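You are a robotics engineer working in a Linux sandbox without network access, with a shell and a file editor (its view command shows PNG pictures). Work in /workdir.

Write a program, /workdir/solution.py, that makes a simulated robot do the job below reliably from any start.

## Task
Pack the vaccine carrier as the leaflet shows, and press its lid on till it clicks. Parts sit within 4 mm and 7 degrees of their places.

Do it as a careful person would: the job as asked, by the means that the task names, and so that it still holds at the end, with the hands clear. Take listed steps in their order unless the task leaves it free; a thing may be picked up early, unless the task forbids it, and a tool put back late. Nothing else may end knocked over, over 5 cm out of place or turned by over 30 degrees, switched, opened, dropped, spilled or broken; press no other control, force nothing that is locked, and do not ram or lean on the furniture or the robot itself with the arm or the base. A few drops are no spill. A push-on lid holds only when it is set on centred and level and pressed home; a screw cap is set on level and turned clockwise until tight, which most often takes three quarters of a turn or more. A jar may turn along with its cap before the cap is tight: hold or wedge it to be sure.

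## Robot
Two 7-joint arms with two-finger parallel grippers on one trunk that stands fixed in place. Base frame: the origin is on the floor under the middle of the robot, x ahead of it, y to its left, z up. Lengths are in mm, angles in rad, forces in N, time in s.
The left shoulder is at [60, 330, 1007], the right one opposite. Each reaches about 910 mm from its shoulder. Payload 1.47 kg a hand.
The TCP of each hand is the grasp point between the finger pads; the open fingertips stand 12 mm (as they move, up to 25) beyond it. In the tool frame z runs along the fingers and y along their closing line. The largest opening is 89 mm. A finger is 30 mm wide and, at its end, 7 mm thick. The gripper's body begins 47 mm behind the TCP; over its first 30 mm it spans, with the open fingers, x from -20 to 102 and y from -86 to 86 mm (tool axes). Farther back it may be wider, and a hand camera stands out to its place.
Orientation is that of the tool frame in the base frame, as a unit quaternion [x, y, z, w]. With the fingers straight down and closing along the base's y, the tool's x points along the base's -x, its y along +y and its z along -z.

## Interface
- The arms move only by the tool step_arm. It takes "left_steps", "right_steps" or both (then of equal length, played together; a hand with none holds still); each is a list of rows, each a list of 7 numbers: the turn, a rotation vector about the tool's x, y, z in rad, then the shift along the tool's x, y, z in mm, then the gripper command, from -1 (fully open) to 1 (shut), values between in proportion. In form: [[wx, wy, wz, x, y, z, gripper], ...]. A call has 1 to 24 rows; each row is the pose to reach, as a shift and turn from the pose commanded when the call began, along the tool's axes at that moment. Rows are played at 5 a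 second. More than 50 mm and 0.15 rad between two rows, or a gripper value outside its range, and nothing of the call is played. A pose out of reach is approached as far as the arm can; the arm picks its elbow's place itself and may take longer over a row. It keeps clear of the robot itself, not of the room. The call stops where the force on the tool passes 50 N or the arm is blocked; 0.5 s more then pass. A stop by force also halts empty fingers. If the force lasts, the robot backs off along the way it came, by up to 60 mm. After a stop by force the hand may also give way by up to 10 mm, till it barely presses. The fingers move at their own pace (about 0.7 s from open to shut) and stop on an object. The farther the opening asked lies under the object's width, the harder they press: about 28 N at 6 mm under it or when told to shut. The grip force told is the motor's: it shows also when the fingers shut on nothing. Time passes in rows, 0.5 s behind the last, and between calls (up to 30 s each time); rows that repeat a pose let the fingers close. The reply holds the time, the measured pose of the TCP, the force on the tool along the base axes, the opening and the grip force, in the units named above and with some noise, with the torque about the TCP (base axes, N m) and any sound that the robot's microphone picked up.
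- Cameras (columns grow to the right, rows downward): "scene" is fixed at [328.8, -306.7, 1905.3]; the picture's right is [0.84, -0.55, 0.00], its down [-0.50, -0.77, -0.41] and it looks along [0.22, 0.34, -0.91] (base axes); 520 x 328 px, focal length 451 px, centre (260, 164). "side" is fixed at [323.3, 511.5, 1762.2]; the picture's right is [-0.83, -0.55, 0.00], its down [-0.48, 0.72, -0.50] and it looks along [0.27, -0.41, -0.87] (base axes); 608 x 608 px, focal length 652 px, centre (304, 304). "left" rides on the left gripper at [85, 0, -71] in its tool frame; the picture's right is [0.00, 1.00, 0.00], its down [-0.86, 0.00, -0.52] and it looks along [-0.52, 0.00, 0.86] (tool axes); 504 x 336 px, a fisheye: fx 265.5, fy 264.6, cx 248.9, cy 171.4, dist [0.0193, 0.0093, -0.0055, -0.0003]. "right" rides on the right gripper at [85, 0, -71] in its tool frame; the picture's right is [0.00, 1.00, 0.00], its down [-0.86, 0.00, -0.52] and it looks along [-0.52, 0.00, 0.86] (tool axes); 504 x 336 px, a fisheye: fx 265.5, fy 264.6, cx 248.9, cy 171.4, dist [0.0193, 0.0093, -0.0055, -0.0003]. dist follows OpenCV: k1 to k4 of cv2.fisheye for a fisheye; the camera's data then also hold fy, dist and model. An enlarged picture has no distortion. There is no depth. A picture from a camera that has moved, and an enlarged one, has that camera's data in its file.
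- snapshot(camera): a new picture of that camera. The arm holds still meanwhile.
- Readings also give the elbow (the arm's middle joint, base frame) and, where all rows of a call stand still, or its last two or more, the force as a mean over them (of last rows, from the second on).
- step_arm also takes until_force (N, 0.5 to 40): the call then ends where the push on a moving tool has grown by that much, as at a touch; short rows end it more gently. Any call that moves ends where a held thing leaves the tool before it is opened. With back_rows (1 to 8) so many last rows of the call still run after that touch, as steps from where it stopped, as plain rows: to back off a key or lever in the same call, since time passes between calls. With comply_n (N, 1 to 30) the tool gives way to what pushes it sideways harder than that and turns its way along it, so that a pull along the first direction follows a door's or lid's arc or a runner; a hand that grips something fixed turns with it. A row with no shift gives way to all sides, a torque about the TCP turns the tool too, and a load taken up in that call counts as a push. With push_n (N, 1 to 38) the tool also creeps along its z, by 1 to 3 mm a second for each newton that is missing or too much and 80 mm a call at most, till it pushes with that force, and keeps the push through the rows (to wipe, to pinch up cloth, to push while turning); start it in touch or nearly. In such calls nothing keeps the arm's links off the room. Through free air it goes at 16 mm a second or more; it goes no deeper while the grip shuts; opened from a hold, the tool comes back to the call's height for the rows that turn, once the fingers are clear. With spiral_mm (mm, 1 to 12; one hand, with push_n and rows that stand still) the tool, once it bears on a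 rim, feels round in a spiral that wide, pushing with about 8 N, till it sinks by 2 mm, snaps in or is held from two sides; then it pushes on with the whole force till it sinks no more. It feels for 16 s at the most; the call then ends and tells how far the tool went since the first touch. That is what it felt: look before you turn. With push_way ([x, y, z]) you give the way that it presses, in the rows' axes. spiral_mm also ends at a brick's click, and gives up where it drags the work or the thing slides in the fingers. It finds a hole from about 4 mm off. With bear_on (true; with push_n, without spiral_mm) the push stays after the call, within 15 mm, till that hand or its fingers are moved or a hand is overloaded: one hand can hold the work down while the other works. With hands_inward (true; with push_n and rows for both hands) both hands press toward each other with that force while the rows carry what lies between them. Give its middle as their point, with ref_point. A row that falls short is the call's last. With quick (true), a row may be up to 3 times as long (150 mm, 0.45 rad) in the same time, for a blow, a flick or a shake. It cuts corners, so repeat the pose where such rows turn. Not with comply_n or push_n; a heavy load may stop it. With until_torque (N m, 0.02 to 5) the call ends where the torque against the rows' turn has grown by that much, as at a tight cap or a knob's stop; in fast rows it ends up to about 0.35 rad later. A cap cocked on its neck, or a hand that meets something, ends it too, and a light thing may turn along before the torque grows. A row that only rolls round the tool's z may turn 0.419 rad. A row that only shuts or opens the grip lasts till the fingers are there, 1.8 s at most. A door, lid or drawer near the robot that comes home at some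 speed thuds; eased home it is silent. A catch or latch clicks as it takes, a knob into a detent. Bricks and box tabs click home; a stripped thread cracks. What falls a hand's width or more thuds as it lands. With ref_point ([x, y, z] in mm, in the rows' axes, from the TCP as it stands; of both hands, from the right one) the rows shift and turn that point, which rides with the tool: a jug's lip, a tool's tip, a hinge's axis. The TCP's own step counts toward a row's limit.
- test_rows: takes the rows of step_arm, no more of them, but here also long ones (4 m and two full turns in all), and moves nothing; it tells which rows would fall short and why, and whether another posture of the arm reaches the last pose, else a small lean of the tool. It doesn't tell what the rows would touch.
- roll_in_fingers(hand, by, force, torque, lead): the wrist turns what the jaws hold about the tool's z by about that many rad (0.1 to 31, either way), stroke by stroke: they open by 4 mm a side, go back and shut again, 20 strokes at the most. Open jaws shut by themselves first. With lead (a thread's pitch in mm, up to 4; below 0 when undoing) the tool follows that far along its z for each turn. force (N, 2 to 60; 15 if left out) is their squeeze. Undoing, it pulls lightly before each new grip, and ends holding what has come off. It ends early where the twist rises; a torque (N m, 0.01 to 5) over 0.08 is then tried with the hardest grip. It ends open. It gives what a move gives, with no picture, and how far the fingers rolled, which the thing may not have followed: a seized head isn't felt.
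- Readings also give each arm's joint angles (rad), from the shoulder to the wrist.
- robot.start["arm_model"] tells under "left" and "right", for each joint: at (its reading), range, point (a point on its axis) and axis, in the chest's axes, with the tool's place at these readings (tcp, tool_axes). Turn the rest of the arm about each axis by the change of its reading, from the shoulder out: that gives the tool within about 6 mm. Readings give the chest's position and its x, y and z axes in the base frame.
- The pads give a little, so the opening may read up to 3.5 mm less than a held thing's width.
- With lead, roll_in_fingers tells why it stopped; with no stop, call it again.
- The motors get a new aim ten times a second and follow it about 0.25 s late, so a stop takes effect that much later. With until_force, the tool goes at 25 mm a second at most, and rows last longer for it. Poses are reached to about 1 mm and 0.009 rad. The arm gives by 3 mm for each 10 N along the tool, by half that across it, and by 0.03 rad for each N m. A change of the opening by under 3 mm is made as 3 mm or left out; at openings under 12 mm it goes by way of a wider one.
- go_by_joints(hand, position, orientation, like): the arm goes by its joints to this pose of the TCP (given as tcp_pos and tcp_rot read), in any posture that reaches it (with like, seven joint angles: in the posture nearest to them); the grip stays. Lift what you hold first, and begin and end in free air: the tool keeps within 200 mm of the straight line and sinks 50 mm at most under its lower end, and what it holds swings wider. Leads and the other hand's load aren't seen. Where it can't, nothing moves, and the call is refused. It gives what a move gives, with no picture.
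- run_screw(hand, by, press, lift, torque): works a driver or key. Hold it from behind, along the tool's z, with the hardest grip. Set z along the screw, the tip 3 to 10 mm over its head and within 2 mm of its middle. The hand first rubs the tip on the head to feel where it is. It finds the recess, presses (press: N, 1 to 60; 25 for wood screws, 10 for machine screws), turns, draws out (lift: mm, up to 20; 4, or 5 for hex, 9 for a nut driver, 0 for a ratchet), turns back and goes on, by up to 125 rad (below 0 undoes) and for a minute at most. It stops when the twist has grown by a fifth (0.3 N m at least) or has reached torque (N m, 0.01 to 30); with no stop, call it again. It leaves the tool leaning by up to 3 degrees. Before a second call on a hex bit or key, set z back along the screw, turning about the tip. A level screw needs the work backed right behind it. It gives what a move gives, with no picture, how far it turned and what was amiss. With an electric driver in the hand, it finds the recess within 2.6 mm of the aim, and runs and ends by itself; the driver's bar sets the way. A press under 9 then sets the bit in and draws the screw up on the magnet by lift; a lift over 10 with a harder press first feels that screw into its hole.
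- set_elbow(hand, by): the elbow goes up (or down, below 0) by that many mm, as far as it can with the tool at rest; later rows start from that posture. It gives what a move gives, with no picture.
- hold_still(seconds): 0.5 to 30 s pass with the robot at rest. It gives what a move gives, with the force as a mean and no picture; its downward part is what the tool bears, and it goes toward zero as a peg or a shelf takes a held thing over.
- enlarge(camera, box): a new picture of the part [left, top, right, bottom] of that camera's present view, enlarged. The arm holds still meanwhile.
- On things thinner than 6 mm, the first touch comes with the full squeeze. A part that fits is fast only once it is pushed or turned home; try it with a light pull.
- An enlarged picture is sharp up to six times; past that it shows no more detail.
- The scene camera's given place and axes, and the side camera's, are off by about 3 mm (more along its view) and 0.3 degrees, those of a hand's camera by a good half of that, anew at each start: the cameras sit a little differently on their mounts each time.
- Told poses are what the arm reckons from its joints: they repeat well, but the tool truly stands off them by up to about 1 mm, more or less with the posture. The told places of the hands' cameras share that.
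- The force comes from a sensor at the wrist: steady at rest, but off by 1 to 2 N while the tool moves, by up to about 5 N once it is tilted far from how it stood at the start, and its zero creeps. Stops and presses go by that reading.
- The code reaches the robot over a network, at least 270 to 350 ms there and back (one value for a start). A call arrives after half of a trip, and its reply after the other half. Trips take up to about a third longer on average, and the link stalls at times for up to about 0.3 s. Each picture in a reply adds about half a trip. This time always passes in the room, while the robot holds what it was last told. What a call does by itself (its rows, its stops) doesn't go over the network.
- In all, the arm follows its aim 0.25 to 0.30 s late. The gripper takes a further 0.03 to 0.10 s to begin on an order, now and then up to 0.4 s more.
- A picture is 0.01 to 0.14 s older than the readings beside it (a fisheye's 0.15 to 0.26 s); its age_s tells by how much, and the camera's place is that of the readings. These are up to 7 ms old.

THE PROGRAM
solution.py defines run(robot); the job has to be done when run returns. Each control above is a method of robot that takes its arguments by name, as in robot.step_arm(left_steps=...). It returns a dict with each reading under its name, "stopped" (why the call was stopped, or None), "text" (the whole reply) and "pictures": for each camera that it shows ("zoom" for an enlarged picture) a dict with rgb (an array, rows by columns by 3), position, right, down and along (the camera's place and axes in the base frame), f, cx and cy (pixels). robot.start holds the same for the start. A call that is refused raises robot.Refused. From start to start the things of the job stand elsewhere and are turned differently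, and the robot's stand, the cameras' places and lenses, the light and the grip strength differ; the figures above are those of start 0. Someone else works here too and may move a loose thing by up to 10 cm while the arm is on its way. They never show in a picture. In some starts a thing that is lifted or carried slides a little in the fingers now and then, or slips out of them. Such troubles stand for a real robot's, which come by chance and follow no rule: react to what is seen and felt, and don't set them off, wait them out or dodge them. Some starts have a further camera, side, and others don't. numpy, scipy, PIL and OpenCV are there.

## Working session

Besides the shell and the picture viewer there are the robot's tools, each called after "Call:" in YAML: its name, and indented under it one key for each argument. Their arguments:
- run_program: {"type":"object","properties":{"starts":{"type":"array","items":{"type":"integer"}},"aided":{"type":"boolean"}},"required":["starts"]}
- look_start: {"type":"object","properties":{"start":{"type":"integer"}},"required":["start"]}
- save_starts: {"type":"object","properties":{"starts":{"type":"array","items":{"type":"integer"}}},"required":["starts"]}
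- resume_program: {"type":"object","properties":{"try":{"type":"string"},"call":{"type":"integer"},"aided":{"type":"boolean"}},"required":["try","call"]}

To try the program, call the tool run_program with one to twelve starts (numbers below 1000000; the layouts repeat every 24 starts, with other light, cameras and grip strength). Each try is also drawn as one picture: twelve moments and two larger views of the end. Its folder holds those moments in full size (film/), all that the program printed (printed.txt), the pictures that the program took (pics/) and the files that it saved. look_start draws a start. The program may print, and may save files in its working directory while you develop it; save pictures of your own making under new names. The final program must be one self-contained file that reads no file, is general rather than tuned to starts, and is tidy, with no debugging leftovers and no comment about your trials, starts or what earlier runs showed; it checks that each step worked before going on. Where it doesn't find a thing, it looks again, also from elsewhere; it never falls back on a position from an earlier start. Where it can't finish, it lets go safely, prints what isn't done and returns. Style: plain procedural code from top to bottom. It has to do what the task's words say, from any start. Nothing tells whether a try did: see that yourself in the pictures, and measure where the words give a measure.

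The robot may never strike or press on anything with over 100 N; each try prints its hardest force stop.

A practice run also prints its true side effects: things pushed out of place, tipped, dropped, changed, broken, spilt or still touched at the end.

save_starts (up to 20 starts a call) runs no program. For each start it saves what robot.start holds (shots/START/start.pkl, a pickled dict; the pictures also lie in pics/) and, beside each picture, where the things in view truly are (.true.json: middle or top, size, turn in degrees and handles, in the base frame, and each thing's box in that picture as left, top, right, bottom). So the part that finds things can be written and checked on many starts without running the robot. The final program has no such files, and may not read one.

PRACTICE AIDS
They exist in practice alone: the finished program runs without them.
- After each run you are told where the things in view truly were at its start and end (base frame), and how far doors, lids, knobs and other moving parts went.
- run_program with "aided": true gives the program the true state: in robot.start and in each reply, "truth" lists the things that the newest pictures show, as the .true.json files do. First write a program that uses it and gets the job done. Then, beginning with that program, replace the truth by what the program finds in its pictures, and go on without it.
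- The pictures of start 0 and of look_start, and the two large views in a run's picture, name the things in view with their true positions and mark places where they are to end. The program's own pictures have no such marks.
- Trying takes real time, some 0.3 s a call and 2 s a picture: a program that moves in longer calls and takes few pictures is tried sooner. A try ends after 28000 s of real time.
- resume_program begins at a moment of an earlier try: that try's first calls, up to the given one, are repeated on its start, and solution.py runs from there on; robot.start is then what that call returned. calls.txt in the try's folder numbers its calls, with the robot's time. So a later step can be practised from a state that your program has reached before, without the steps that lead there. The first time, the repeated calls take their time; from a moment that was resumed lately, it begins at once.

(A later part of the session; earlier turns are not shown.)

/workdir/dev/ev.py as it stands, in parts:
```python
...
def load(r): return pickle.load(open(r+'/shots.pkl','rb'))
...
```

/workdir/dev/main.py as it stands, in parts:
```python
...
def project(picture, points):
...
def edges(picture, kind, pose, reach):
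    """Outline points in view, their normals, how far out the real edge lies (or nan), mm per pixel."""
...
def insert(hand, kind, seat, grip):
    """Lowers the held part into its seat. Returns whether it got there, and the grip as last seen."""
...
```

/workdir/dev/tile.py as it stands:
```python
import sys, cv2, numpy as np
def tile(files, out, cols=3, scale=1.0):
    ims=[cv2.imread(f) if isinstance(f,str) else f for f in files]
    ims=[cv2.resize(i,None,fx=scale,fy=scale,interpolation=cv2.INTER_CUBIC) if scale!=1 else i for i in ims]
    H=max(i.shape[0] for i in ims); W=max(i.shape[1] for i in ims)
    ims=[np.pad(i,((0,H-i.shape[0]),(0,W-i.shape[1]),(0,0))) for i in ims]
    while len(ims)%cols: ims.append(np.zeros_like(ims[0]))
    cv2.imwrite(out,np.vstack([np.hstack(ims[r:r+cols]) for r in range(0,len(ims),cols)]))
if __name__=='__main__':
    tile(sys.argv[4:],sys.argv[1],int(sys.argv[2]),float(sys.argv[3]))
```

```bash
cd /workdir && cut -c1-210 runs/009_start1/log.txt | awk 'NR<62' ; echo ...; grep -n "fit_part holder" runs/009_start1/log.txt
```

```text
[5 t=12] match look_down fingers q 0.74  [613.7, -18.3, 1024.2] yaw 0.0 tilt 30.9 
[6 t=12] search carrier 1 [690.7, -7.4, 740.6] yaw 2.1 tilt 0.0 ERR [-1.3, 0.6, 0.6] yaw 0.1 ttilt 0;
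[6 t=12] > drag carrier
[6 t=12]   plan carrier left lean 0 slack 65.2 head [-88.0, -90.0]
[6 t=12]   > grasp left carrier
[10 t=25]     match grasp carrier q 0.63  [692.7, -8.4, 743.9] yaw -88.2 tilt 0.0 ERR [0.7, -0.4, 3.9] yaw -0.2 ttilt 0
[13 t=29]     match grasp carrier q 0.59  [693.1, -8.1, 747.1] yaw -88.0 tilt 0.0 ERR [1.1, -0.1, 7.1] yaw -0.0 ttilt 0
[14 t=31]   < grasp [693.1, -8.1, 747.1] yaw -88.0 tilt 0.0
[18 t=41] < drag True
[21 t=48] search carrier 1 [592.3, -6.8, 741.2] yaw 0.3 tilt 0.0 ERR [0.3, 0.2, 1.2] yaw 0.3 ttilt 0;
[21 t=48] > fit_part pack
[23 t=51]   search pack 4 [613.6, -239.1, 745.9] yaw 106.4 tilt 0.0 ERR [-0.4, -0.1, 0.9] yaw 0.4 ttilt 0; [667.3, -223.7, 746.0] yaw 106.3 tilt 0.0 ERR [-0.7, -0.7, 1.0] yaw 0.3 ttilt 0; [774.1, -192.6, 744.9]
[23 t=51]   plan pack right lean 0 slack 96.5 head [-74.0, -74.0]
[23 t=51]   plan pack right lean 0 slack 16.7 head [-74.0, 90.0]
[23 t=51]   > grasp right pack
[26 t=61]     match grasp pack q 0.87  [613.6, -238.4, 745.5] yaw 106.3 tilt 0.3 ERR [-0.2, 0.4, 0.5] yaw 0.3 ttilt 0
[29 t=66]     match grasp pack q 0.73  [613.9, -238.3, 744.1] yaw 106.2 tilt 0.3 ERR [0.0, 0.5, -0.9] yaw 0.2 ttilt 0
[30 t=68]   < grasp [613.9, -238.3, 744.1] yaw 106.2 tilt 0.0
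[32 t=70]   match in_hand pack q 0.67  [613.2, -237.6, 773.9] yaw 106.4 tilt 0.3 ERR [0.1, 0.1, -1.1] yaw 0.4 ttilt 0
[32 t=70]   in_hand change [0.4, 0.2, -0.3] yaw 0.2 tilt 0.3 depth 41.0 w 22.0 gf 28.2
[32 t=70]   > insert right pack
[35 t=78]     match in_hand pack q 0.54  [652.0, -6.5, 884.3] yaw -89.8 tilt 0.0 ERR [0.0, 0.5, -0.7] yaw 0.2 ttilt 0
[35 t=78]     in_hand change [-0.7, -0.4, 0.2] yaw -0.1 tilt 0.1 depth 41.1 w 22.0 gf 28.1
[36 t=78]     match sight_carrier carrier q 0.81  [592.8, -5.5, 739.0] yaw -89.6 tilt 0.0 ERR [0.8, 1.5, -1.0] yaw 0.4 ttilt 0
[38 t=81]     match in_hand pack q 0.54  [651.7, -5.0, 855.3] yaw -89.5 tilt 0.2 ERR [-0.3, 1.2, -0.7] yaw 0.5 ttilt 0
[38 t=81]     in_hand change [0.2, 0.4, 0.8] yaw -0.0 tilt 0.1 depth 41.9 w 22.0 gf 27.7
[39 t=81]     match sight_carrier carrier q 0.77  [593.1, -5.7, 738.6] yaw -89.6 tilt 0.0 ERR [1.1, 1.3, -1.4] yaw 0.4 ttilt 0
[42 t=89]   < insert True rel [-0.1, 0.5, 27.7] yaw -0.4 tilt 0.4
[43 t=91]   MOVED ice pack 26 to [652.0, -6.0, 812.0] 90.0 0
[45 t=94]   > inspect right pack
[47 t=98]     match sight_carrier carrier q 0.96  [591.1, -5.5, 739.6] yaw -89.4 tilt 0.0 ERR [-0.9, 0.5, -0.4] yaw 0.6 ttilt 0
[47 t=98]     match inspect pack q 0.66  [650.1, -5.9, 761.1] yaw 90.3 tilt 0.0 ERR [-1.9, 0.1, 1.1] yaw 0.3 ttilt 0
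[47 t=98]   < inspect True rel [-1.0, 0.3, 1.5] yaw -0.3 tilt 0.0
[47 t=98] < fit_part ok
[47 t=98] > fit_part pack
[50 t=102]   search pack 4 [667.2, -223.5, 746.3] yaw 106.2 tilt 0.0 ERR [-0.8, -0.5, 1.3] yaw 0.2 ttilt 0; [720.4, -208.0, 745.6] yaw 106.3 tilt 0.0 ERR [-1.6, -0.0, 0.6] yaw 0.3 ttilt 0; [774.2, -192.5, 745.0
[50 t=102]   plan pack right lean 0 slack 42.6 head [-74.0, -74.0]
[50 t=102]   plan pack right lean 0 slack 92.2 head [-74.0, 1.0]
[50 t=102]   > grasp right pack
[53 t=111]     match grasp pack q 0.92  [667.3, -222.8, 744.9] yaw 106.3 tilt 0.2 ERR [-0.5, 0.1, -0.1] yaw 0.3 ttilt 0
[56 t=116]     match grasp pack q 0.75  [667.5, -222.8, 744.3] yaw 106.3 tilt 0.2 ERR [-0.3, 0.1, -0.7] yaw 0.3 ttilt 0
[57 t=118]   < grasp [667.5, -222.8, 744.3] yaw 106.3 tilt 0.0
[59 t=120]   match in_hand pack q 0.66  [666.2, -222.6, 774.0] yaw 106.5 tilt 0.3 ERR [-0.7, 1.2, -1.0] yaw 0.5 ttilt 0
[59 t=120]   in_hand change [0.4, 0.8, 0.2] yaw 0.2 tilt 0.3 depth 41.3 w 22.0 gf 27.8
[59 t=120]   > insert right pack
[62 t=126]     match in_hand pack q 0.90  [592.5, -64.0, 883.1] yaw -179.7 tilt 0.2 ERR [-0.3, 1.1, -0.9] yaw 0.3 ttilt 0
[62 t=126]     in_hand change [-0.1, -0.8, -0.2] yaw -0.2 tilt 0.1 depth 41.1 w 22.0 gf 28.3
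[63 t=126]     match sight_carrier carrier q 0.82  [592.4, -5.9, 739.1] yaw -89.3 tilt 0.0 ERR [0.4, 0.1, -0.9] yaw 0.7 ttilt 0
[65 t=129]     match in_hand pack q 0.90  [593.5, -64.8, 855.2] yaw -179.7 tilt 0.1 ERR [0.5, 1.1, 0.2] yaw 0.3 ttilt 0
[65 t=129]     in_hand change [-0.7, 0.2, 0.5] yaw 0.0 tilt 0.0 depth 41.7 w 22.0 gf 27.7
[66 t=129]     match sight_carrier carrier q 0.75  [592.5, -6.0, 738.8] yaw -89.3 tilt 0.0 ERR [0.5, -0.0, -1.2] yaw 0.7 ttilt 0
[69 t=137]   < insert True rel [-0.1, 0.2, 27.3] yaw 0.0 tilt 0.1
[70 t=138]   MOVED ice pack 26 to [594.0, -66.0, 812.0] 1.0 0
[72 t=141]   > inspect right pack
[74 t=143]     match sight_carrier carrier q 0.96  [591.3, -5.2, 739.8] yaw -89.4 tilt 0.0 ERR [-0.7, 0.8, -0.2] yaw 0.6 ttilt 0
[74 t=143]     match inspect pack q 0.66  [593.2, -64.9, 761.0] yaw 1.3 tilt 0.0 ERR [-0.9, 1.1, 1.0] yaw 0.3 ttilt 0
[74 t=143]   < inspect True rel [1.3, -0.5, 1.2] yaw 0.7 tilt 0.0
[74 t=143] < fit_part ok
[74 t=143] > fit_part pack
[77 t=147]   search pack 3 [720.0, -208.1, 745.5] yaw 106.2 tilt 0.0 ERR [-1.0, -0.1, 0.5] yaw 0.2 ttilt 0; [773.9, -192.7, 745.1] yaw 106.6 tilt 0.0 ERR [-1.1, -0.7, 0.1] yaw 0.6 ttilt 0; [592.2, -48.5, 736.5]
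[77 t=147]   plan pack right lean 15 slack -7.3 head [-73.0, -73.0]
...
118:[141 t=268] > fit_part holder
```

```bash
cd /workdir && sed -n '/> fit_part holder/,$p' runs/009_start1/log.txt | cut -c1-190 | head -90
```

```text
[141 t=268] > fit_part holder
[146 t=276]   match look_down fingers q 0.73  [612.9, 296.1, 1028.8] yaw 0.2 tilt 30.7 
[147 t=276]   search holder 1 [600.5, 391.2, 742.9] yaw 1.5 tilt 0.0 ERR [-0.5, 2.2, -1.1] yaw -0.5 ttilt 0;
[147 t=276]   plan holder left lean 0 slack 67.4 head [1.0, 1.0]
[147 t=276]   > grasp left holder
[150 t=286]     match grasp holder q 0.83  [599.6, 390.0, 744.9] yaw 1.7 tilt 0.0 ERR [-1.4, 1.0, 0.9] yaw -0.3 ttilt 0
[153 t=290]     match grasp holder q 0.61  [599.7, 390.1, 744.8] yaw 1.7 tilt 0.0 ERR [-1.3, 1.1, 0.8] yaw -0.3 ttilt 0
[154 t=292]   < grasp [599.7, 390.1, 744.8] yaw 1.7 tilt 0.0
[156 t=293]   match in_hand holder q 0.62  [599.5, 390.1, 774.6] yaw 1.7 tilt 0.1 ERR [-1.5, 1.1, 0.6] yaw -0.3 ttilt 0
[156 t=293]   in_hand change [0.1, 0.1, 0.0] yaw -0.0 tilt 0.1 depth 18.3 w 27.9 gf 27.5
[156 t=293]   > insert left holder
[159 t=300]     match in_hand holder q 0.63  [591.0, -5.6, 883.7] yaw 0.5 tilt 0.2 ERR [-0.1, 0.4, 0.7] yaw -0.5 ttilt 0
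[159 t=300]     in_hand change [-0.5, -0.6, -0.3] yaw 0.0 tilt 0.1 depth 18.0 w 27.9 gf 27.6
[160 t=300]     match sight_carrier carrier q 0.85  [593.4, -5.2, 738.9] yaw -89.6 tilt 0.0 ERR [1.4, 0.8, -1.1] yaw 0.4 ttilt 0
[162 t=304]     match in_hand holder q 0.63  [592.1, -4.1, 846.9] yaw 0.5 tilt 0.5 ERR [-0.6, 0.8, 0.9] yaw -0.5 ttilt 1
[162 t=304]     in_hand change [0.6, 0.6, 0.8] yaw 0.1 tilt 0.1 depth 18.7 w 27.9 gf 28.0
[163 t=304]     match sight_carrier carrier q 0.78  [593.3, -4.9, 738.4] yaw -89.6 tilt 0.0 ERR [1.3, 1.1, -1.6] yaw 0.4 ttilt 0
[167 t=315]     STOP stopped in row 2 (left hand): the force on the tool changed by as much as was asked; the c [([593.2, -4.4, 828.8], [0.5, -0.6, 1.1])]
[167 t=315]   < insert True rel [-0.0, 0.9, 4.0] yaw -0.2 tilt 0.2
[170 t=319]   > inspect left holder
[172 t=321]     match sight_carrier carrier q 0.97  [592.2, -5.0, 739.5] yaw -89.6 tilt 0.0 ERR [0.2, 1.0, -0.5] yaw 0.4 ttilt 0
[173 t=321]     match inspect holder q 0.67  [593.5, -4.4, 759.3] yaw -89.9 tilt 0.1 ERR [-0.5, 0.7, -0.7] yaw 0.1 ttilt 0
[173 t=321]   < inspect True rel [-0.6, 1.3, -0.2] yaw -0.2 tilt 0.1
[173 t=321] < fit_part ok
[173 t=321] > fit_part logger
[176 t=326]   search logger 1 [637.8, 306.4, 744.3] yaw 0.1 tilt 0.0 ERR [-1.2, 0.4, 0.8] yaw -5.9 ttilt 0;
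[176 t=326]   plan logger left lean 0 slack 72.0 head [0.0, -30.0]
[176 t=326]   > grasp left logger
[179 t=337]     match grasp logger q 0.80  [638.9, 306.0, 746.0] yaw 0.8 tilt 0.0 ERR [-0.1, -0.0, 2.5] yaw -5.2 ttilt 0
[182 t=342]     match grasp logger q 0.56  [639.0, 306.4, 745.5] yaw -0.3 tilt 0.0 ERR [-0.0, 0.4, 2.0] yaw -6.3 ttilt 0
[183 t=344]   < grasp [639.0, 306.4, 745.5] yaw 0.1 tilt 0.0
[185 t=346]   match in_hand logger q 0.56  [638.1, 305.1, 774.8] yaw 0.8 tilt 0.2 ERR [0.1, 0.1, 1.3] yaw -5.2 ttilt 0
[185 t=346]   in_hand change [-0.1, -1.3, -0.4] yaw 0.7 tilt 0.2 depth 32.6 w 18.4 gf 28.5
[185 t=346]   > insert left logger
[188 t=352]     match in_hand logger q 0.66  [592.3, -2.7, 884.2] yaw -29.9 tilt 0.3 ERR [0.1, 0.2, 0.7] yaw -4.9 ttilt 0
[188 t=352]     in_hand change [-0.6, 0.6, -0.3] yaw -0.2 tilt 0.2 depth 32.4 w 18.4 gf 28.5
[189 t=352]     match sight_carrier carrier q 0.66  [593.3, -5.5, 738.7] yaw -89.6 tilt 0.0 ERR [1.3, 0.5, -1.3] yaw 0.4 ttilt 0
[191 t=356]     match in_hand logger q 0.55  [595.6, -5.2, 826.9] yaw -29.8 tilt 0.4 ERR [0.4, 0.8, 1.4] yaw -5.8 ttilt 0
[191 t=356]     in_hand change [0.8, 0.3, 0.2] yaw 0.1 tilt 0.2 depth 32.6 w 18.4 gf 28.2
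[192 t=356]     match sight_carrier carrier q 0.51  [592.5, -2.2, 745.6] yaw -89.5 tilt 0.0 ERR [0.5, 3.8, 5.6] yaw 0.5 ttilt 0
[194 t=359]     match in_hand logger q 0.61  [593.3, -1.9, 833.7] yaw -29.2 tilt 0.2 ERR [0.4, 0.2, 1.2] yaw -5.2 ttilt 0
[194 t=359]     in_hand change [-0.0, 0.4, 0.3] yaw 0.1 tilt 0.1 depth 33.0 w 18.4 gf 28.2
[195 t=359]     match sight_carrier carrier q 0.51  [592.6, -2.5, 744.1] yaw -89.6 tilt 0.0 ERR [0.6, 3.5, 4.1] yaw 0.4 ttilt 0
[197 t=363]     STOP stopped in row 7 (left hand): the force on the tool changed by as much as was asked; the c [([594.3, -2.3, 868.3], [-0.2, -0.5, 0.0])]
[200 t=367]     match in_hand logger q 0.66  [594.1, -1.4, 887.2] yaw -29.2 tilt 0.3 ERR [0.0, 0.8, 0.7] yaw -5.2 ttilt 0
[200 t=367]     in_hand change [-0.5, -0.1, -0.8] yaw -0.0 tilt 0.1 depth 32.2 w 18.4 gf 28.1
[201 t=367]     match sight_carrier carrier q 0.65  [593.4, -5.2, 738.9] yaw -89.6 tilt 0.0 ERR [1.4, 0.8, -1.1] yaw 0.4 ttilt 0
[203 t=371]     match in_hand logger q 0.56  [595.0, -4.7, 827.1] yaw -29.5 tilt 0.5 ERR [-0.2, 0.3, 0.6] yaw -4.5 ttilt 0
[203 t=371]     in_hand change [0.3, -0.3, 0.5] yaw 0.2 tilt 0.0 depth 32.7 w 18.4 gf 28.4
[204 t=371]     match sight_carrier carrier q 0.51  [592.4, -2.0, 745.5] yaw -89.5 tilt 0.0 ERR [0.4, 4.0, 5.5] yaw 0.5 ttilt 0
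[206 t=373]     match in_hand logger q 0.61  [593.0, -1.1, 833.2] yaw -29.5 tilt 0.3 ERR [0.1, 0.7, 0.7] yaw -4.5 ttilt 1
[206 t=373]     in_hand change [-0.3, 0.1, -0.5] yaw 0.1 tilt 0.1 depth 32.2 w 18.4 gf 27.7
[207 t=373]     match sight_carrier carrier q 0.51  [592.6, -2.4, 744.5] yaw -89.6 tilt 0.0 ERR [0.6, 3.6, 4.5] yaw 0.4 ttilt 0
[210 t=380]   < insert True rel [-0.1, -0.3, 17.0] yaw -0.4 tilt 0.4
[211 t=381]   MOVED temperature logger 21 to [593.0, -3.0, 809.0] -40.0 0
[213 t=384]   > inspect left logger
[215 t=387]     match sight_carrier carrier q 0.98  [592.1, -5.1, 739.7] yaw -89.7 tilt 0.0 ERR [0.1, 0.9, -0.3] yaw 0.3 ttilt 0
[216 t=387]     match inspect logger q 1.00  [593.0, -2.3, 784.2] yaw -90.0 tilt 0.0 ERR [-0.0, 0.7, 2.7] yaw -5.0 ttilt 0
[216 t=387]   < inspect True rel [-2.3, -0.4, 2.4] yaw -0.4 tilt 0.0
[216 t=387] < fit_part ok
[216 t=387] > fit_part foam
[218 t=391]   search foam 2 [595.6, 231.5, 742.9] yaw 1.8 tilt 0.0 ERR [-10.4, 0.5, -1.1] yaw -0.2 ttilt 0; [579.6, -97.6, 744.1] yaw 1.0 tilt 0.0 ERR [-26.4, -328.6, 0.1] yaw -1.0 ttilt 0;
[218 t=391]   plan foam left lean 0 slack 75.3 head [2.0, 0.0]
[218 t=391]   > grasp left foam
[221 t=401]     match grasp foam q 0.85  [605.0, 231.8, 744.7] yaw 1.7 tilt 0.0 ERR [-1.0, 0.8, 0.7] yaw -0.3 ttilt 0
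[224 t=405]     match grasp foam q 0.66  [605.1, 232.3, 744.9] yaw 1.7 tilt 0.0 ERR [-0.9, 1.3, 0.9] yaw -0.3 ttilt 0
[225 t=406]   < grasp [605.1, 232.3, 744.9] yaw 1.7 tilt 0.0
[227 t=408]   match in_hand foam q 0.37  [604.3, 237.2, 774.3] yaw 1.6 tilt 0.2 ERR [-1.7, 5.2, 0.3] yaw -0.4 ttilt 0
[227 t=408]   in_hand change [-0.1, 4.5, -0.6] yaw -0.1 tilt 0.2 depth 11.3 w 12.7 gf 27.7
[227 t=408]   > insert left foam
[230 t=414]     match in_hand foam q 0.59  [595.1, -5.1, 865.1] yaw 0.4 tilt 0.1 ERR [2.1, 6.0, -18.9] yaw 0.4 ttilt 0
[230 t=414]     in_hand change [2.2, -0.3, -19.1] yaw 0.0 tilt 0.1 depth -7.8 w 12.7 gf 27.8
[231 t=414]     match sight_carrier carrier q 0.77  [593.4, -4.9, 738.4] yaw -89.6 tilt 0.0 ERR [1.4, 1.1, -1.6] yaw 0.4 ttilt 0
[233 t=416]     match in_hand foam q 0.63  [594.3, -5.4, 866.7] yaw 0.3 tilt 0.3 ERR [3.4, 5.6, -34.3] yaw 0.3 ttilt 0
[233 t=416]     in_hand change [1.6, 0.1, -16.0] yaw -0.1 tilt 0.2 depth -23.8 w 12.7 gf 27.6
[234 t=416]     match sight_carrier carrier q 0.78  [593.5, -5.3, 738.5] yaw -89.6 tilt 0.0 ERR [1.5, 0.7, -1.5] yaw 0.4 ttilt 0
[236 t=418]     match in_hand foam q 0.65  [593.8, -5.3, 867.8] yaw 0.1 tilt 0.2 ERR [3.8, 5.7, -49.2] yaw 0.1 ttilt 0
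[236 t=418]     in_hand change [0.9, 0.7, -14.6] yaw -0.2 tilt 0.1 depth -38.4 w 12.7 gf 28.0
[237 t=418]     match sight_carrier carrier q 0.85  [593.4, -5.2, 739.0] yaw -89.6 tilt 0.0 ERR [1.4, 0.8, -1.0] yaw 0.4 ttilt 0
[239 t=420]     match in_hand foam q 0.65  [594.1, -5.7, 868.4] yaw 0.4 tilt 0.1 ERR [5.0, 5.3, -51.6] yaw -0.6 ttilt 1
[239 t=420]     in_hand change [0.2, -0.4, -2.5] yaw -0.2 tilt 0.2 depth -40.8 w 12.7 gf 27.7
[240 t=420]     match sight_carrier carrier q 0.86  [593.7, -5.3, 738.8] yaw -89.6 tilt 0.0 ERR [1.7, 0.7, -1.2] yaw 0.4 ttilt 0
[243 t=426]   < insert True rel [0.5, 0.1, -3.4] yaw -0.0 tilt 0.1
[244 t=428]   MOVED foam pad 49 to [588.0, -6.0, 850.0] -89.0 3
[245 t=429]   MOVED foam pad 4 to [588.0, -2.0, 852.0] -89.0 0
[245 t=429]   > inspect left foam
[247 t=431]     match sight_carrier carrier q 0.97  [592.2, -5.1, 739.8] yaw -89.6 tilt 0.0 ERR [0.2, 0.9, -0.2] yaw 0.4 ttilt 0
[247 t=431]     match inspect foam q 0.89  [591.3, -5.3, 871.6] yaw -90.0 tilt 0.0 ERR [3.3, -3.3, 31.6] yaw -1.0 ttilt 0
[247 t=431]   < inspect False rel [0.2, -0.9, 31.8] yaw -0.3 tilt 0.0
[247 t=431]   plan foam right lean 0 slack 70.6 head [0.0, 0.0]
```

```bash
cd /workdir && cat > dev/show.py <<'E'
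import sys,pickle; sys.path.insert(0,'/workdir/dev')
from main import *
from tile import tile
def draw(pic,fits,sc=2,gain=1.0):
    im=cv2.resize(np.clip(pic['rgb'][...,::-1]*gain,0,255).astype(np.uint8),None,fx=sc,fy=sc,interpolation=cv2.INTER_CUBIC)
    for kind,pose in fits:
        p,n,o,px=edges(pic,kind,pose,1.5)[:4]; u,v=project(pic,p)
        for a,b,o in zip(u,v,o):
            c=(0,0,255) if not np.isfinite(o) else (0,255,0) if abs(o)<0.3 else (0,255,255) if o>0 else (255,0,255)
            cv2.circle(im,(int(a*sc*8),int(b*sc*8)),8,c,-1,cv2.LINE_AA,3)
    cv2.putText(im,str(pic['n']),(8,30),0,1,(0,255,255),2)
    return im
if __name__=='__main__':
    P={p['n']:p for p in pickle.load(open(f'/workdir/runs/{sys.argv[1]}/pics.pkl','rb'))}
    ims=[draw(P[int(n)],[(f['kind'],f['pose']) for f in P[int(n)]['fits'] if 'pose' in f],gain=1.3) for n in sys.argv[4:]]
    tile(ims,'/workdir/pics/t.png',int(sys.argv[2]),float(sys.argv[3]))
E
python dev/show.py 009_start1 3 0.6 10 13 192 224 227 230 247 218 216
```

```text
(no output)
```

View /workdir/pics/t.png

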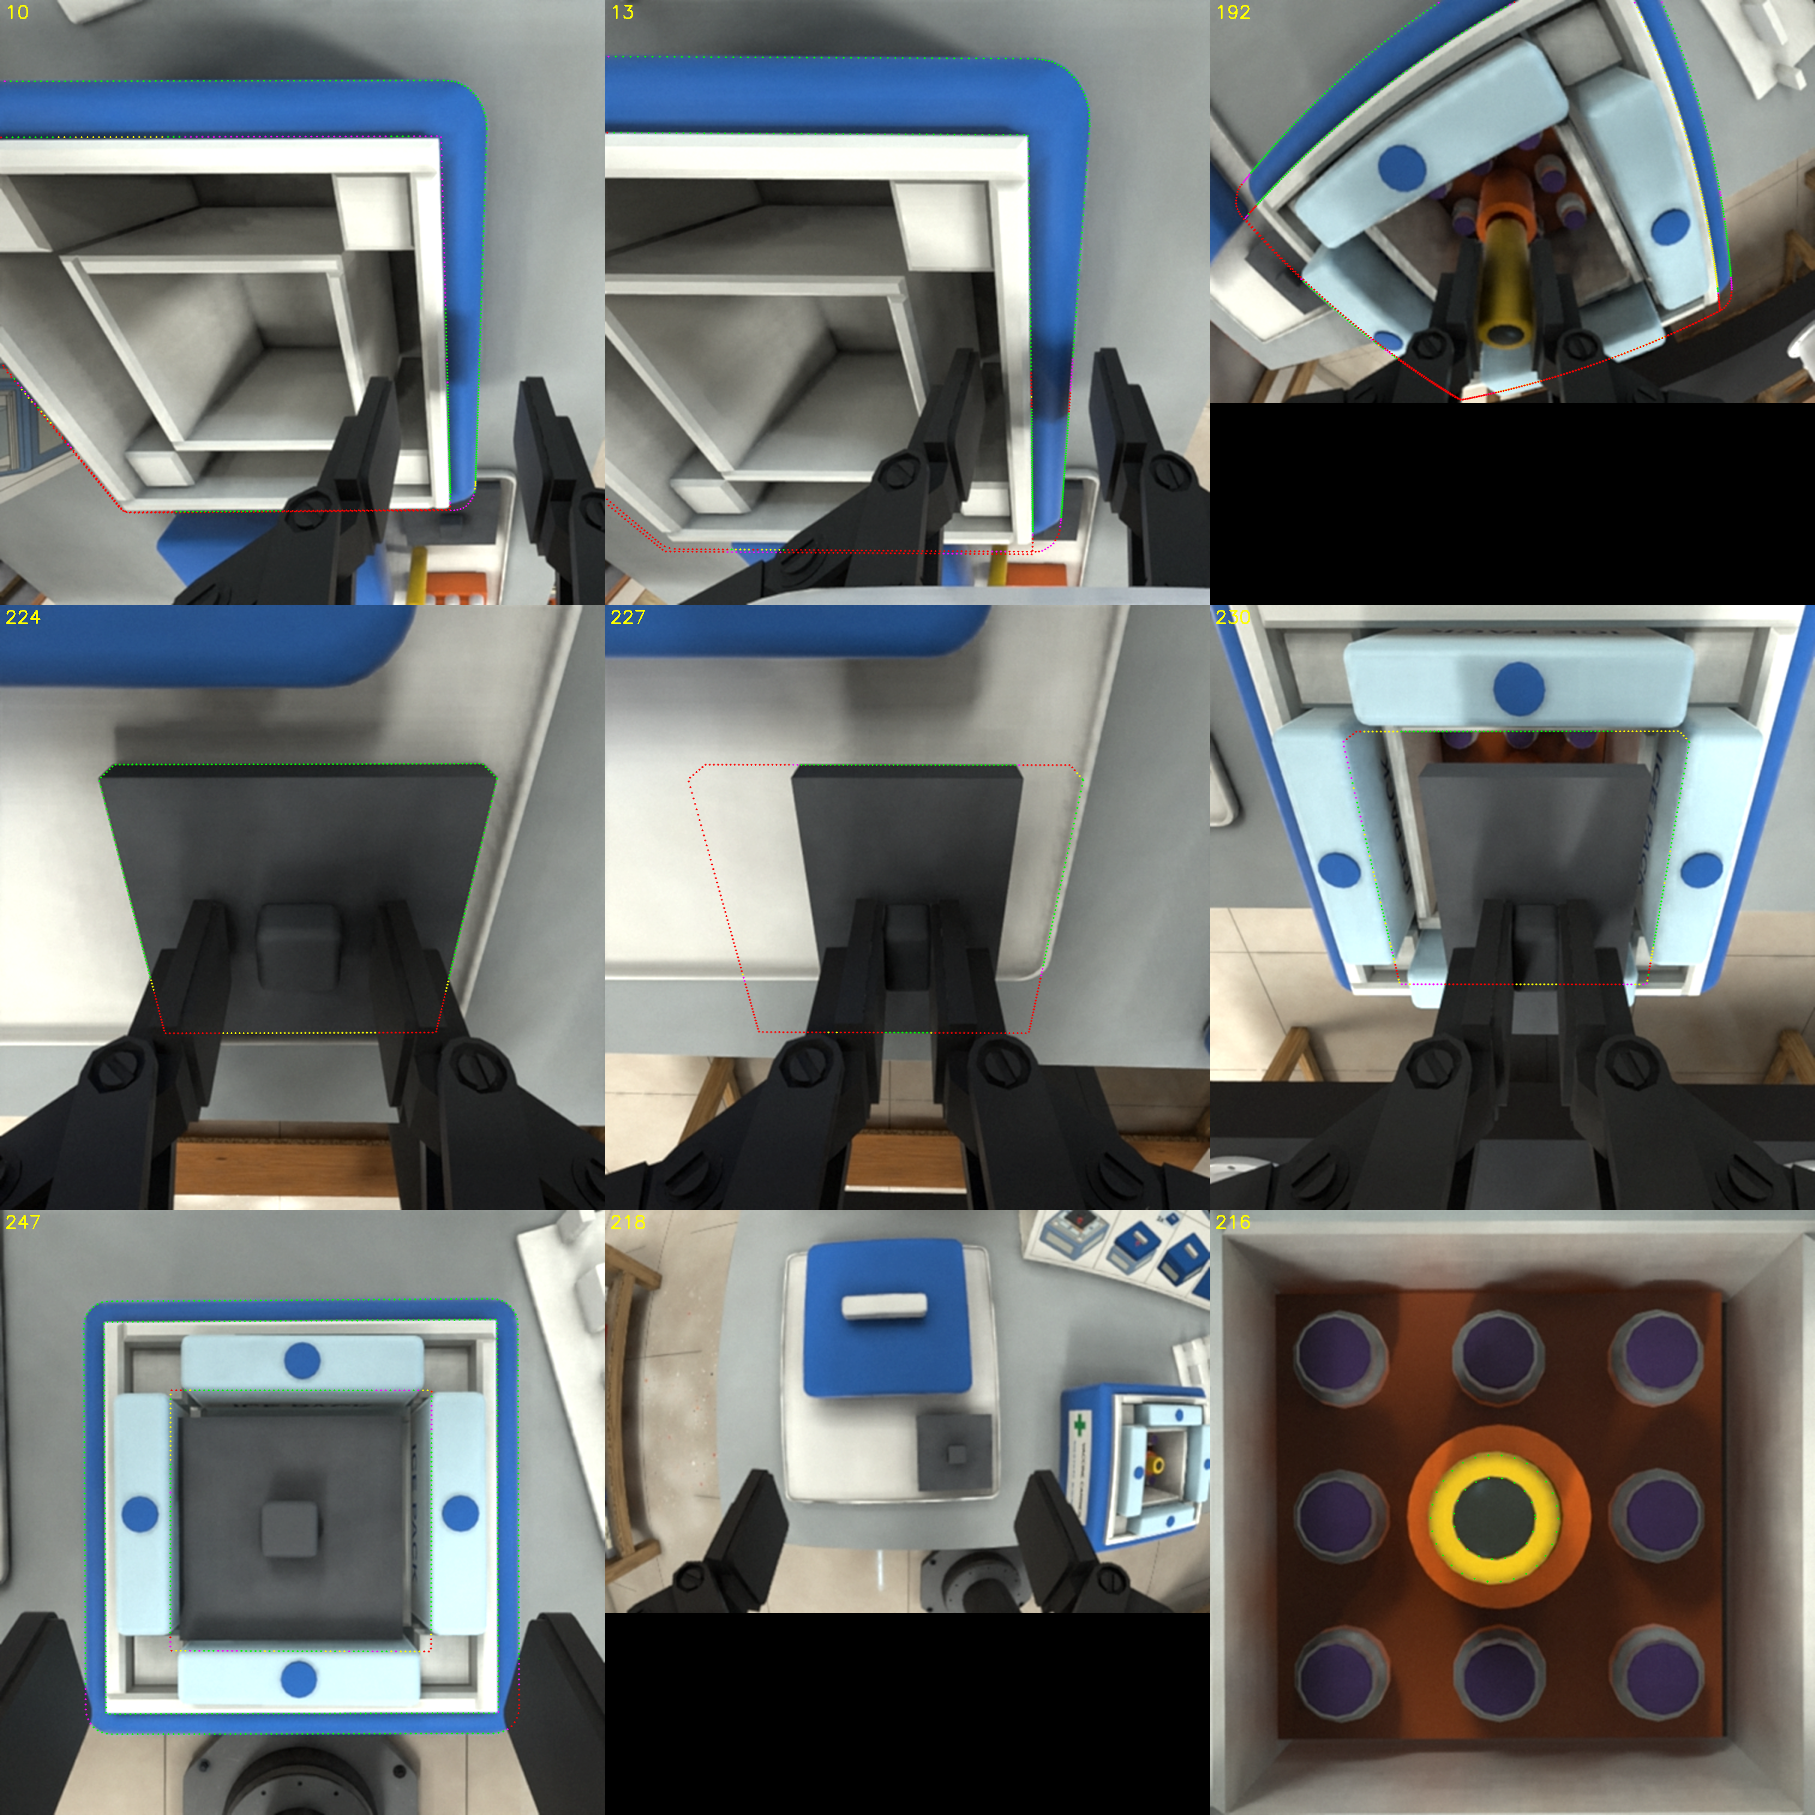

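```bash
cd /workdir && sed -n '/> fit_part foam/,$p' runs/009_start3/log.txt | cut -c1-200 | head -24; grep -h -E "plan|drag|STOP|< insert|< inspect" runs/009_start3/log.txt | cut -c1-150 | head -42; sed -n '/t=147/,/t=200/p' runs/009_start1/log.txt | grep -E "plan|drag|search|MOVED" | cut -c1-330
```

```text
[189 t=334] > fit_part foam
[193 t=342]   search foam 2 [590.7, 30.7, 744.5] yaw 4.7 tilt 0.0 ERR [0.7, -1.3, 0.5] yaw -0.3 ttilt 0; [579.1, -253.8, 743.3] yaw -0.3 tilt 0.0 ERR [-10.9, -285.8, -0.7] yaw -5.3 ttilt 0;
[193 t=342]   plan foam right lean 0 slack 79.8 head [5.0, -0.0]
[193 t=342]   > grasp right foam
[197 t=358]     match grasp foam q 0.75  [590.1, 32.3, 745.0] yaw 4.5 tilt 0.0 ERR [0.1, 0.3, 1.0] yaw -0.5 ttilt 0
[200 t=361]     match grasp foam q 0.67  [589.8, 32.4, 745.3] yaw 4.5 tilt 0.0 ERR [-0.2, 0.4, 1.3] yaw -0.5 ttilt 0
[201 t=363]   < grasp [589.8, 32.4, 745.3] yaw 4.5 tilt 0.0
[203 t=365]   match in_hand foam q 0.66  [578.4, 24.5, 744.7] yaw 4.5 tilt 0.0 ERR [-11.6, -8.5, -29.3] yaw -0.5 ttilt 0
[203 t=365]   in_hand change [-12.0, -8.0, -30.7] yaw -0.1 tilt 0.1 depth -18.4 w 13.4 gf 28.1
[203 t=365]   > set_down right foam
[204 t=369]     STOP stopped in row 12 (right hand): the force on the tool changed by as much as was asked; the [([590.5, 32.5, 781.7], [0.3, 0.1, 0.4])]
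[207 t=374]   < set_down 
[210 t=380]   search foam 2 [591.6, 30.9, 745.4] yaw 4.5 tilt 0.0 ERR [0.6, -1.1, 1.4] yaw -0.5 ttilt 0; [579.5, -252.8, 743.8] yaw 0.2 tilt 0.0 ERR [-11.5, -284.8, -0.2] yaw -4.8 ttilt 0;
[210 t=380]   plan foam right lean 0 slack 78.8 head [4.0, -0.0]
[210 t=380]   > grasp right foam
[214 t=397]     match grasp foam q 0.74  [590.1, 32.5, 745.2] yaw 4.4 tilt 0.0 ERR [-0.9, 0.5, 1.2] yaw -0.6 ttilt 0
[217 t=400]     match grasp foam q 0.66  [590.5, 32.6, 745.4] yaw 4.4 tilt 0.0 ERR [-0.5, 0.6, 1.4] yaw -0.6 ttilt 0
[218 t=403]   < grasp [590.5, 32.6, 745.4] yaw 4.4 tilt 0.0
[220 t=405]   match in_hand foam q 0.67  [578.3, 23.4, 741.7] yaw 4.0 tilt 0.3 ERR [-11.6, -8.6, -31.3] yaw -0.0 ttilt 0
[220 t=405]   in_hand change [-11.8, -7.7, -32.4] yaw -0.5 tilt 0.1 depth -20.2 w 13.1 gf 28.1
[220 t=405]   > set_down right foam
[221 t=408]     STOP stopped in row 11 (right hand): the force on the tool changed by as much as was asked; the [([591.1, 33.5, 782.1], [-0.3, 0.2, 0.3])]
[224 t=413]   < set_down 
[227 t=421]   search foam 2 [591.8, 31.5, 744.4] yaw 3.9 tilt 0.0 ERR [-0.2, -1.5, 0.4] yaw -0.1 ttilt 0; [578.7, -253.4, 743.4] yaw 0.9 tilt 0.0 ERR [-13.3, -286.4, -0.6] yaw -3.1 ttilt 0;
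[6 t=12] > drag carrier
[6 t=12]   plan carrier right lean 0 slack 121.7 head [89.0, 90.0]
[17 t=37] < drag True
[21 t=44]   plan pack right lean 0 slack 120.8 head [-84.0, -84.0]
[21 t=44]   plan pack right lean 0 slack 71.3 head [-84.0, 90.0]
[41 t=82]   < insert True rel [0.7, 0.4, 19.2] yaw 0.4 tilt 0.3
[46 t=90]   < inspect True rel [-1.2, -1.0, 1.1] yaw -0.8 tilt 0.0
[49 t=94]   plan pack right lean 0 slack 66.9 head [-84.0, -84.0]
[49 t=94]   plan pack right lean 0 slack 121.2 head [-84.0, -0.0]
[68 t=128]   < insert True rel [-0.2, 0.3, 26.8] yaw -0.1 tilt 0.2
[73 t=134]   < inspect True rel [0.5, 0.3, 1.2] yaw -0.2 tilt 0.0
[76 t=137]   plan pack right lean 10 slack 15.6 head [-84.0, -84.0]
[76 t=137]   plan pack right lean 0 slack 66.7 head [-85.0, -0.0]
[95 t=172]   < insert True rel [0.5, -0.7, 26.7] yaw 0.5 tilt 0.1
[100 t=178]   < inspect True rel [-1.3, -1.0, 0.6] yaw -0.6 tilt 0.0
[103 t=181]   plan pack right lean 10 slack 15.6 head [-85.0, 90.0]
[123 t=219]   < insert True rel [-0.4, -0.1, 22.7] yaw -0.1 tilt 0.0
[128 t=227]   < inspect True rel [-0.6, -0.4, 1.3] yaw -0.2 tilt 0.0
[134 t=236]   plan holder left lean 10 slack 28.4 head [-40.0, -45.0]
[154 t=275]     STOP stopped in row 1 (left hand): the force on the tool changed by as much as was asked; the c [([588.4, -154.5, 828.8], [-0.1, -0.1,
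[154 t=275]   < insert True rel [0.1, -0.0, 2.4] yaw 0.2 tilt 0.1
[160 t=283]   < inspect True rel [1.2, 2.3, 0.3] yaw 0.0 tilt 0.1
[163 t=288]   plan logger right lean 0 slack 20.8 head [45.0, 15.0]
[183 t=327]   < insert True rel [-0.2, 1.0, 17.8] yaw 0.4 tilt 0.1
[189 t=334]   < inspect True rel [0.0, 0.3, 2.6] yaw -0.3 tilt 0.0
[193 t=342]   plan foam right lean 0 slack 79.8 head [5.0, -0.0]
[204 t=369]     STOP stopped in row 12 (right hand): the force on the tool changed by as much as was asked; the [([590.5, 32.5, 781.7], [0.3, 0.1, 0.4
[210 t=380]   plan foam right lean 0 slack 78.8 head [4.0, -0.0]
[221 t=408]     STOP stopped in row 11 (right hand): the force on the tool changed by as much as was asked; the [([591.1, 33.5, 782.1], [-0.3, 0.2, 0.
[227 t=421]   plan foam right lean 0 slack 78.3 head [4.0, -0.0]
[238 t=448]     STOP stopped in row 12 (right hand): the force on the tool changed by as much as was asked; the [([590.7, 33.5, 781.5], [-0.1, 0.2, 0.
[244 t=460]   plan foam right lean 0 slack 78.1 head [4.0, -0.0]
[255 t=487]     STOP stopped in row 12 (right hand): the force on the tool changed by as much as was asked; the [([591.6, 32.9, 781.7], [0.0, 0.1, 0.3
[261 t=499]   plan foam right lean 0 slack 77.9 head [3.0, -0.0]
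[272 t=526]     STOP stopped in row 11 (right hand): the force on the tool changed by as much as was asked; the [([591.6, 32.9, 781.6], [-0.1, 0.0, 0.
[278 t=537]   plan foam right lean 0 slack 78.4 head [3.0, -0.0]
[289 t=562]     STOP stopped in row 11 (right hand): the force on the tool changed by as much as was asked; the [([592.2, 34.1, 781.9], [-0.1, 0.0, 0.
[77 t=147]   search pack 3 [720.0, -208.1, 745.5] yaw 106.2 tilt 0.0 ERR [-1.0, -0.1, 0.5] yaw 0.2 ttilt 0; [773.9, -192.7, 745.1] yaw 106.6 tilt 0.0 ERR [-1.1, -0.7, 0.1] yaw 0.6 ttilt 0; [592.2, -48.5, 736.5] yaw 1.7 tilt 0.0 ERR [-1.8, 17.5, -23.5] yaw 0.7 ttilt 0;
[77 t=147]   plan pack right lean 15 slack -7.3 head [-73.0, -73.0]
[77 t=147]   plan pack right lean 15 slack 2.5 head [-73.0, -73.0]
[77 t=147]   plan pack right lean 15 slack 6.5 head [-73.0, -73.0]
[77 t=147]   plan pack right lean 15 slack 10.4 head [-73.0, -73.0]
[77 t=147]   plan pack right lean 15 slack 14.4 head [-73.0, -73.0]
[77 t=147]   > drag pack
[77 t=147]     plan pack right lean 0 slack 43.0 head [-74.0, -74.0]
[88 t=172]   < drag True
[90 t=176]   search pack 3 [699.9, -214.8, 746.2] yaw 106.7 tilt 0.0 ERR [-1.1, 0.2, 1.2] yaw 0.7 ttilt 0; [754.0, -198.2, 744.4] yaw 107.0 tilt 0.0 ERR [-1.0, -0.2, -0.6] yaw 1.0 ttilt 0; [592.3, -49.2, 737.5] yaw 1.8 tilt 0.0 ERR [-1.7, 16.8, -22.5] yaw 0.8 ttilt 0;
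[90 t=176]   plan pack right lean 0 slack 35.2 head [-73.0, 1.0]
```

```bash
cd /workdir && ls && wc -l dev/main.py dev/hook.py
```

```text
dev
pics
runs
shots
solution.py
start0
  759 dev/main.py
   66 dev/hook.py
  825 total
```

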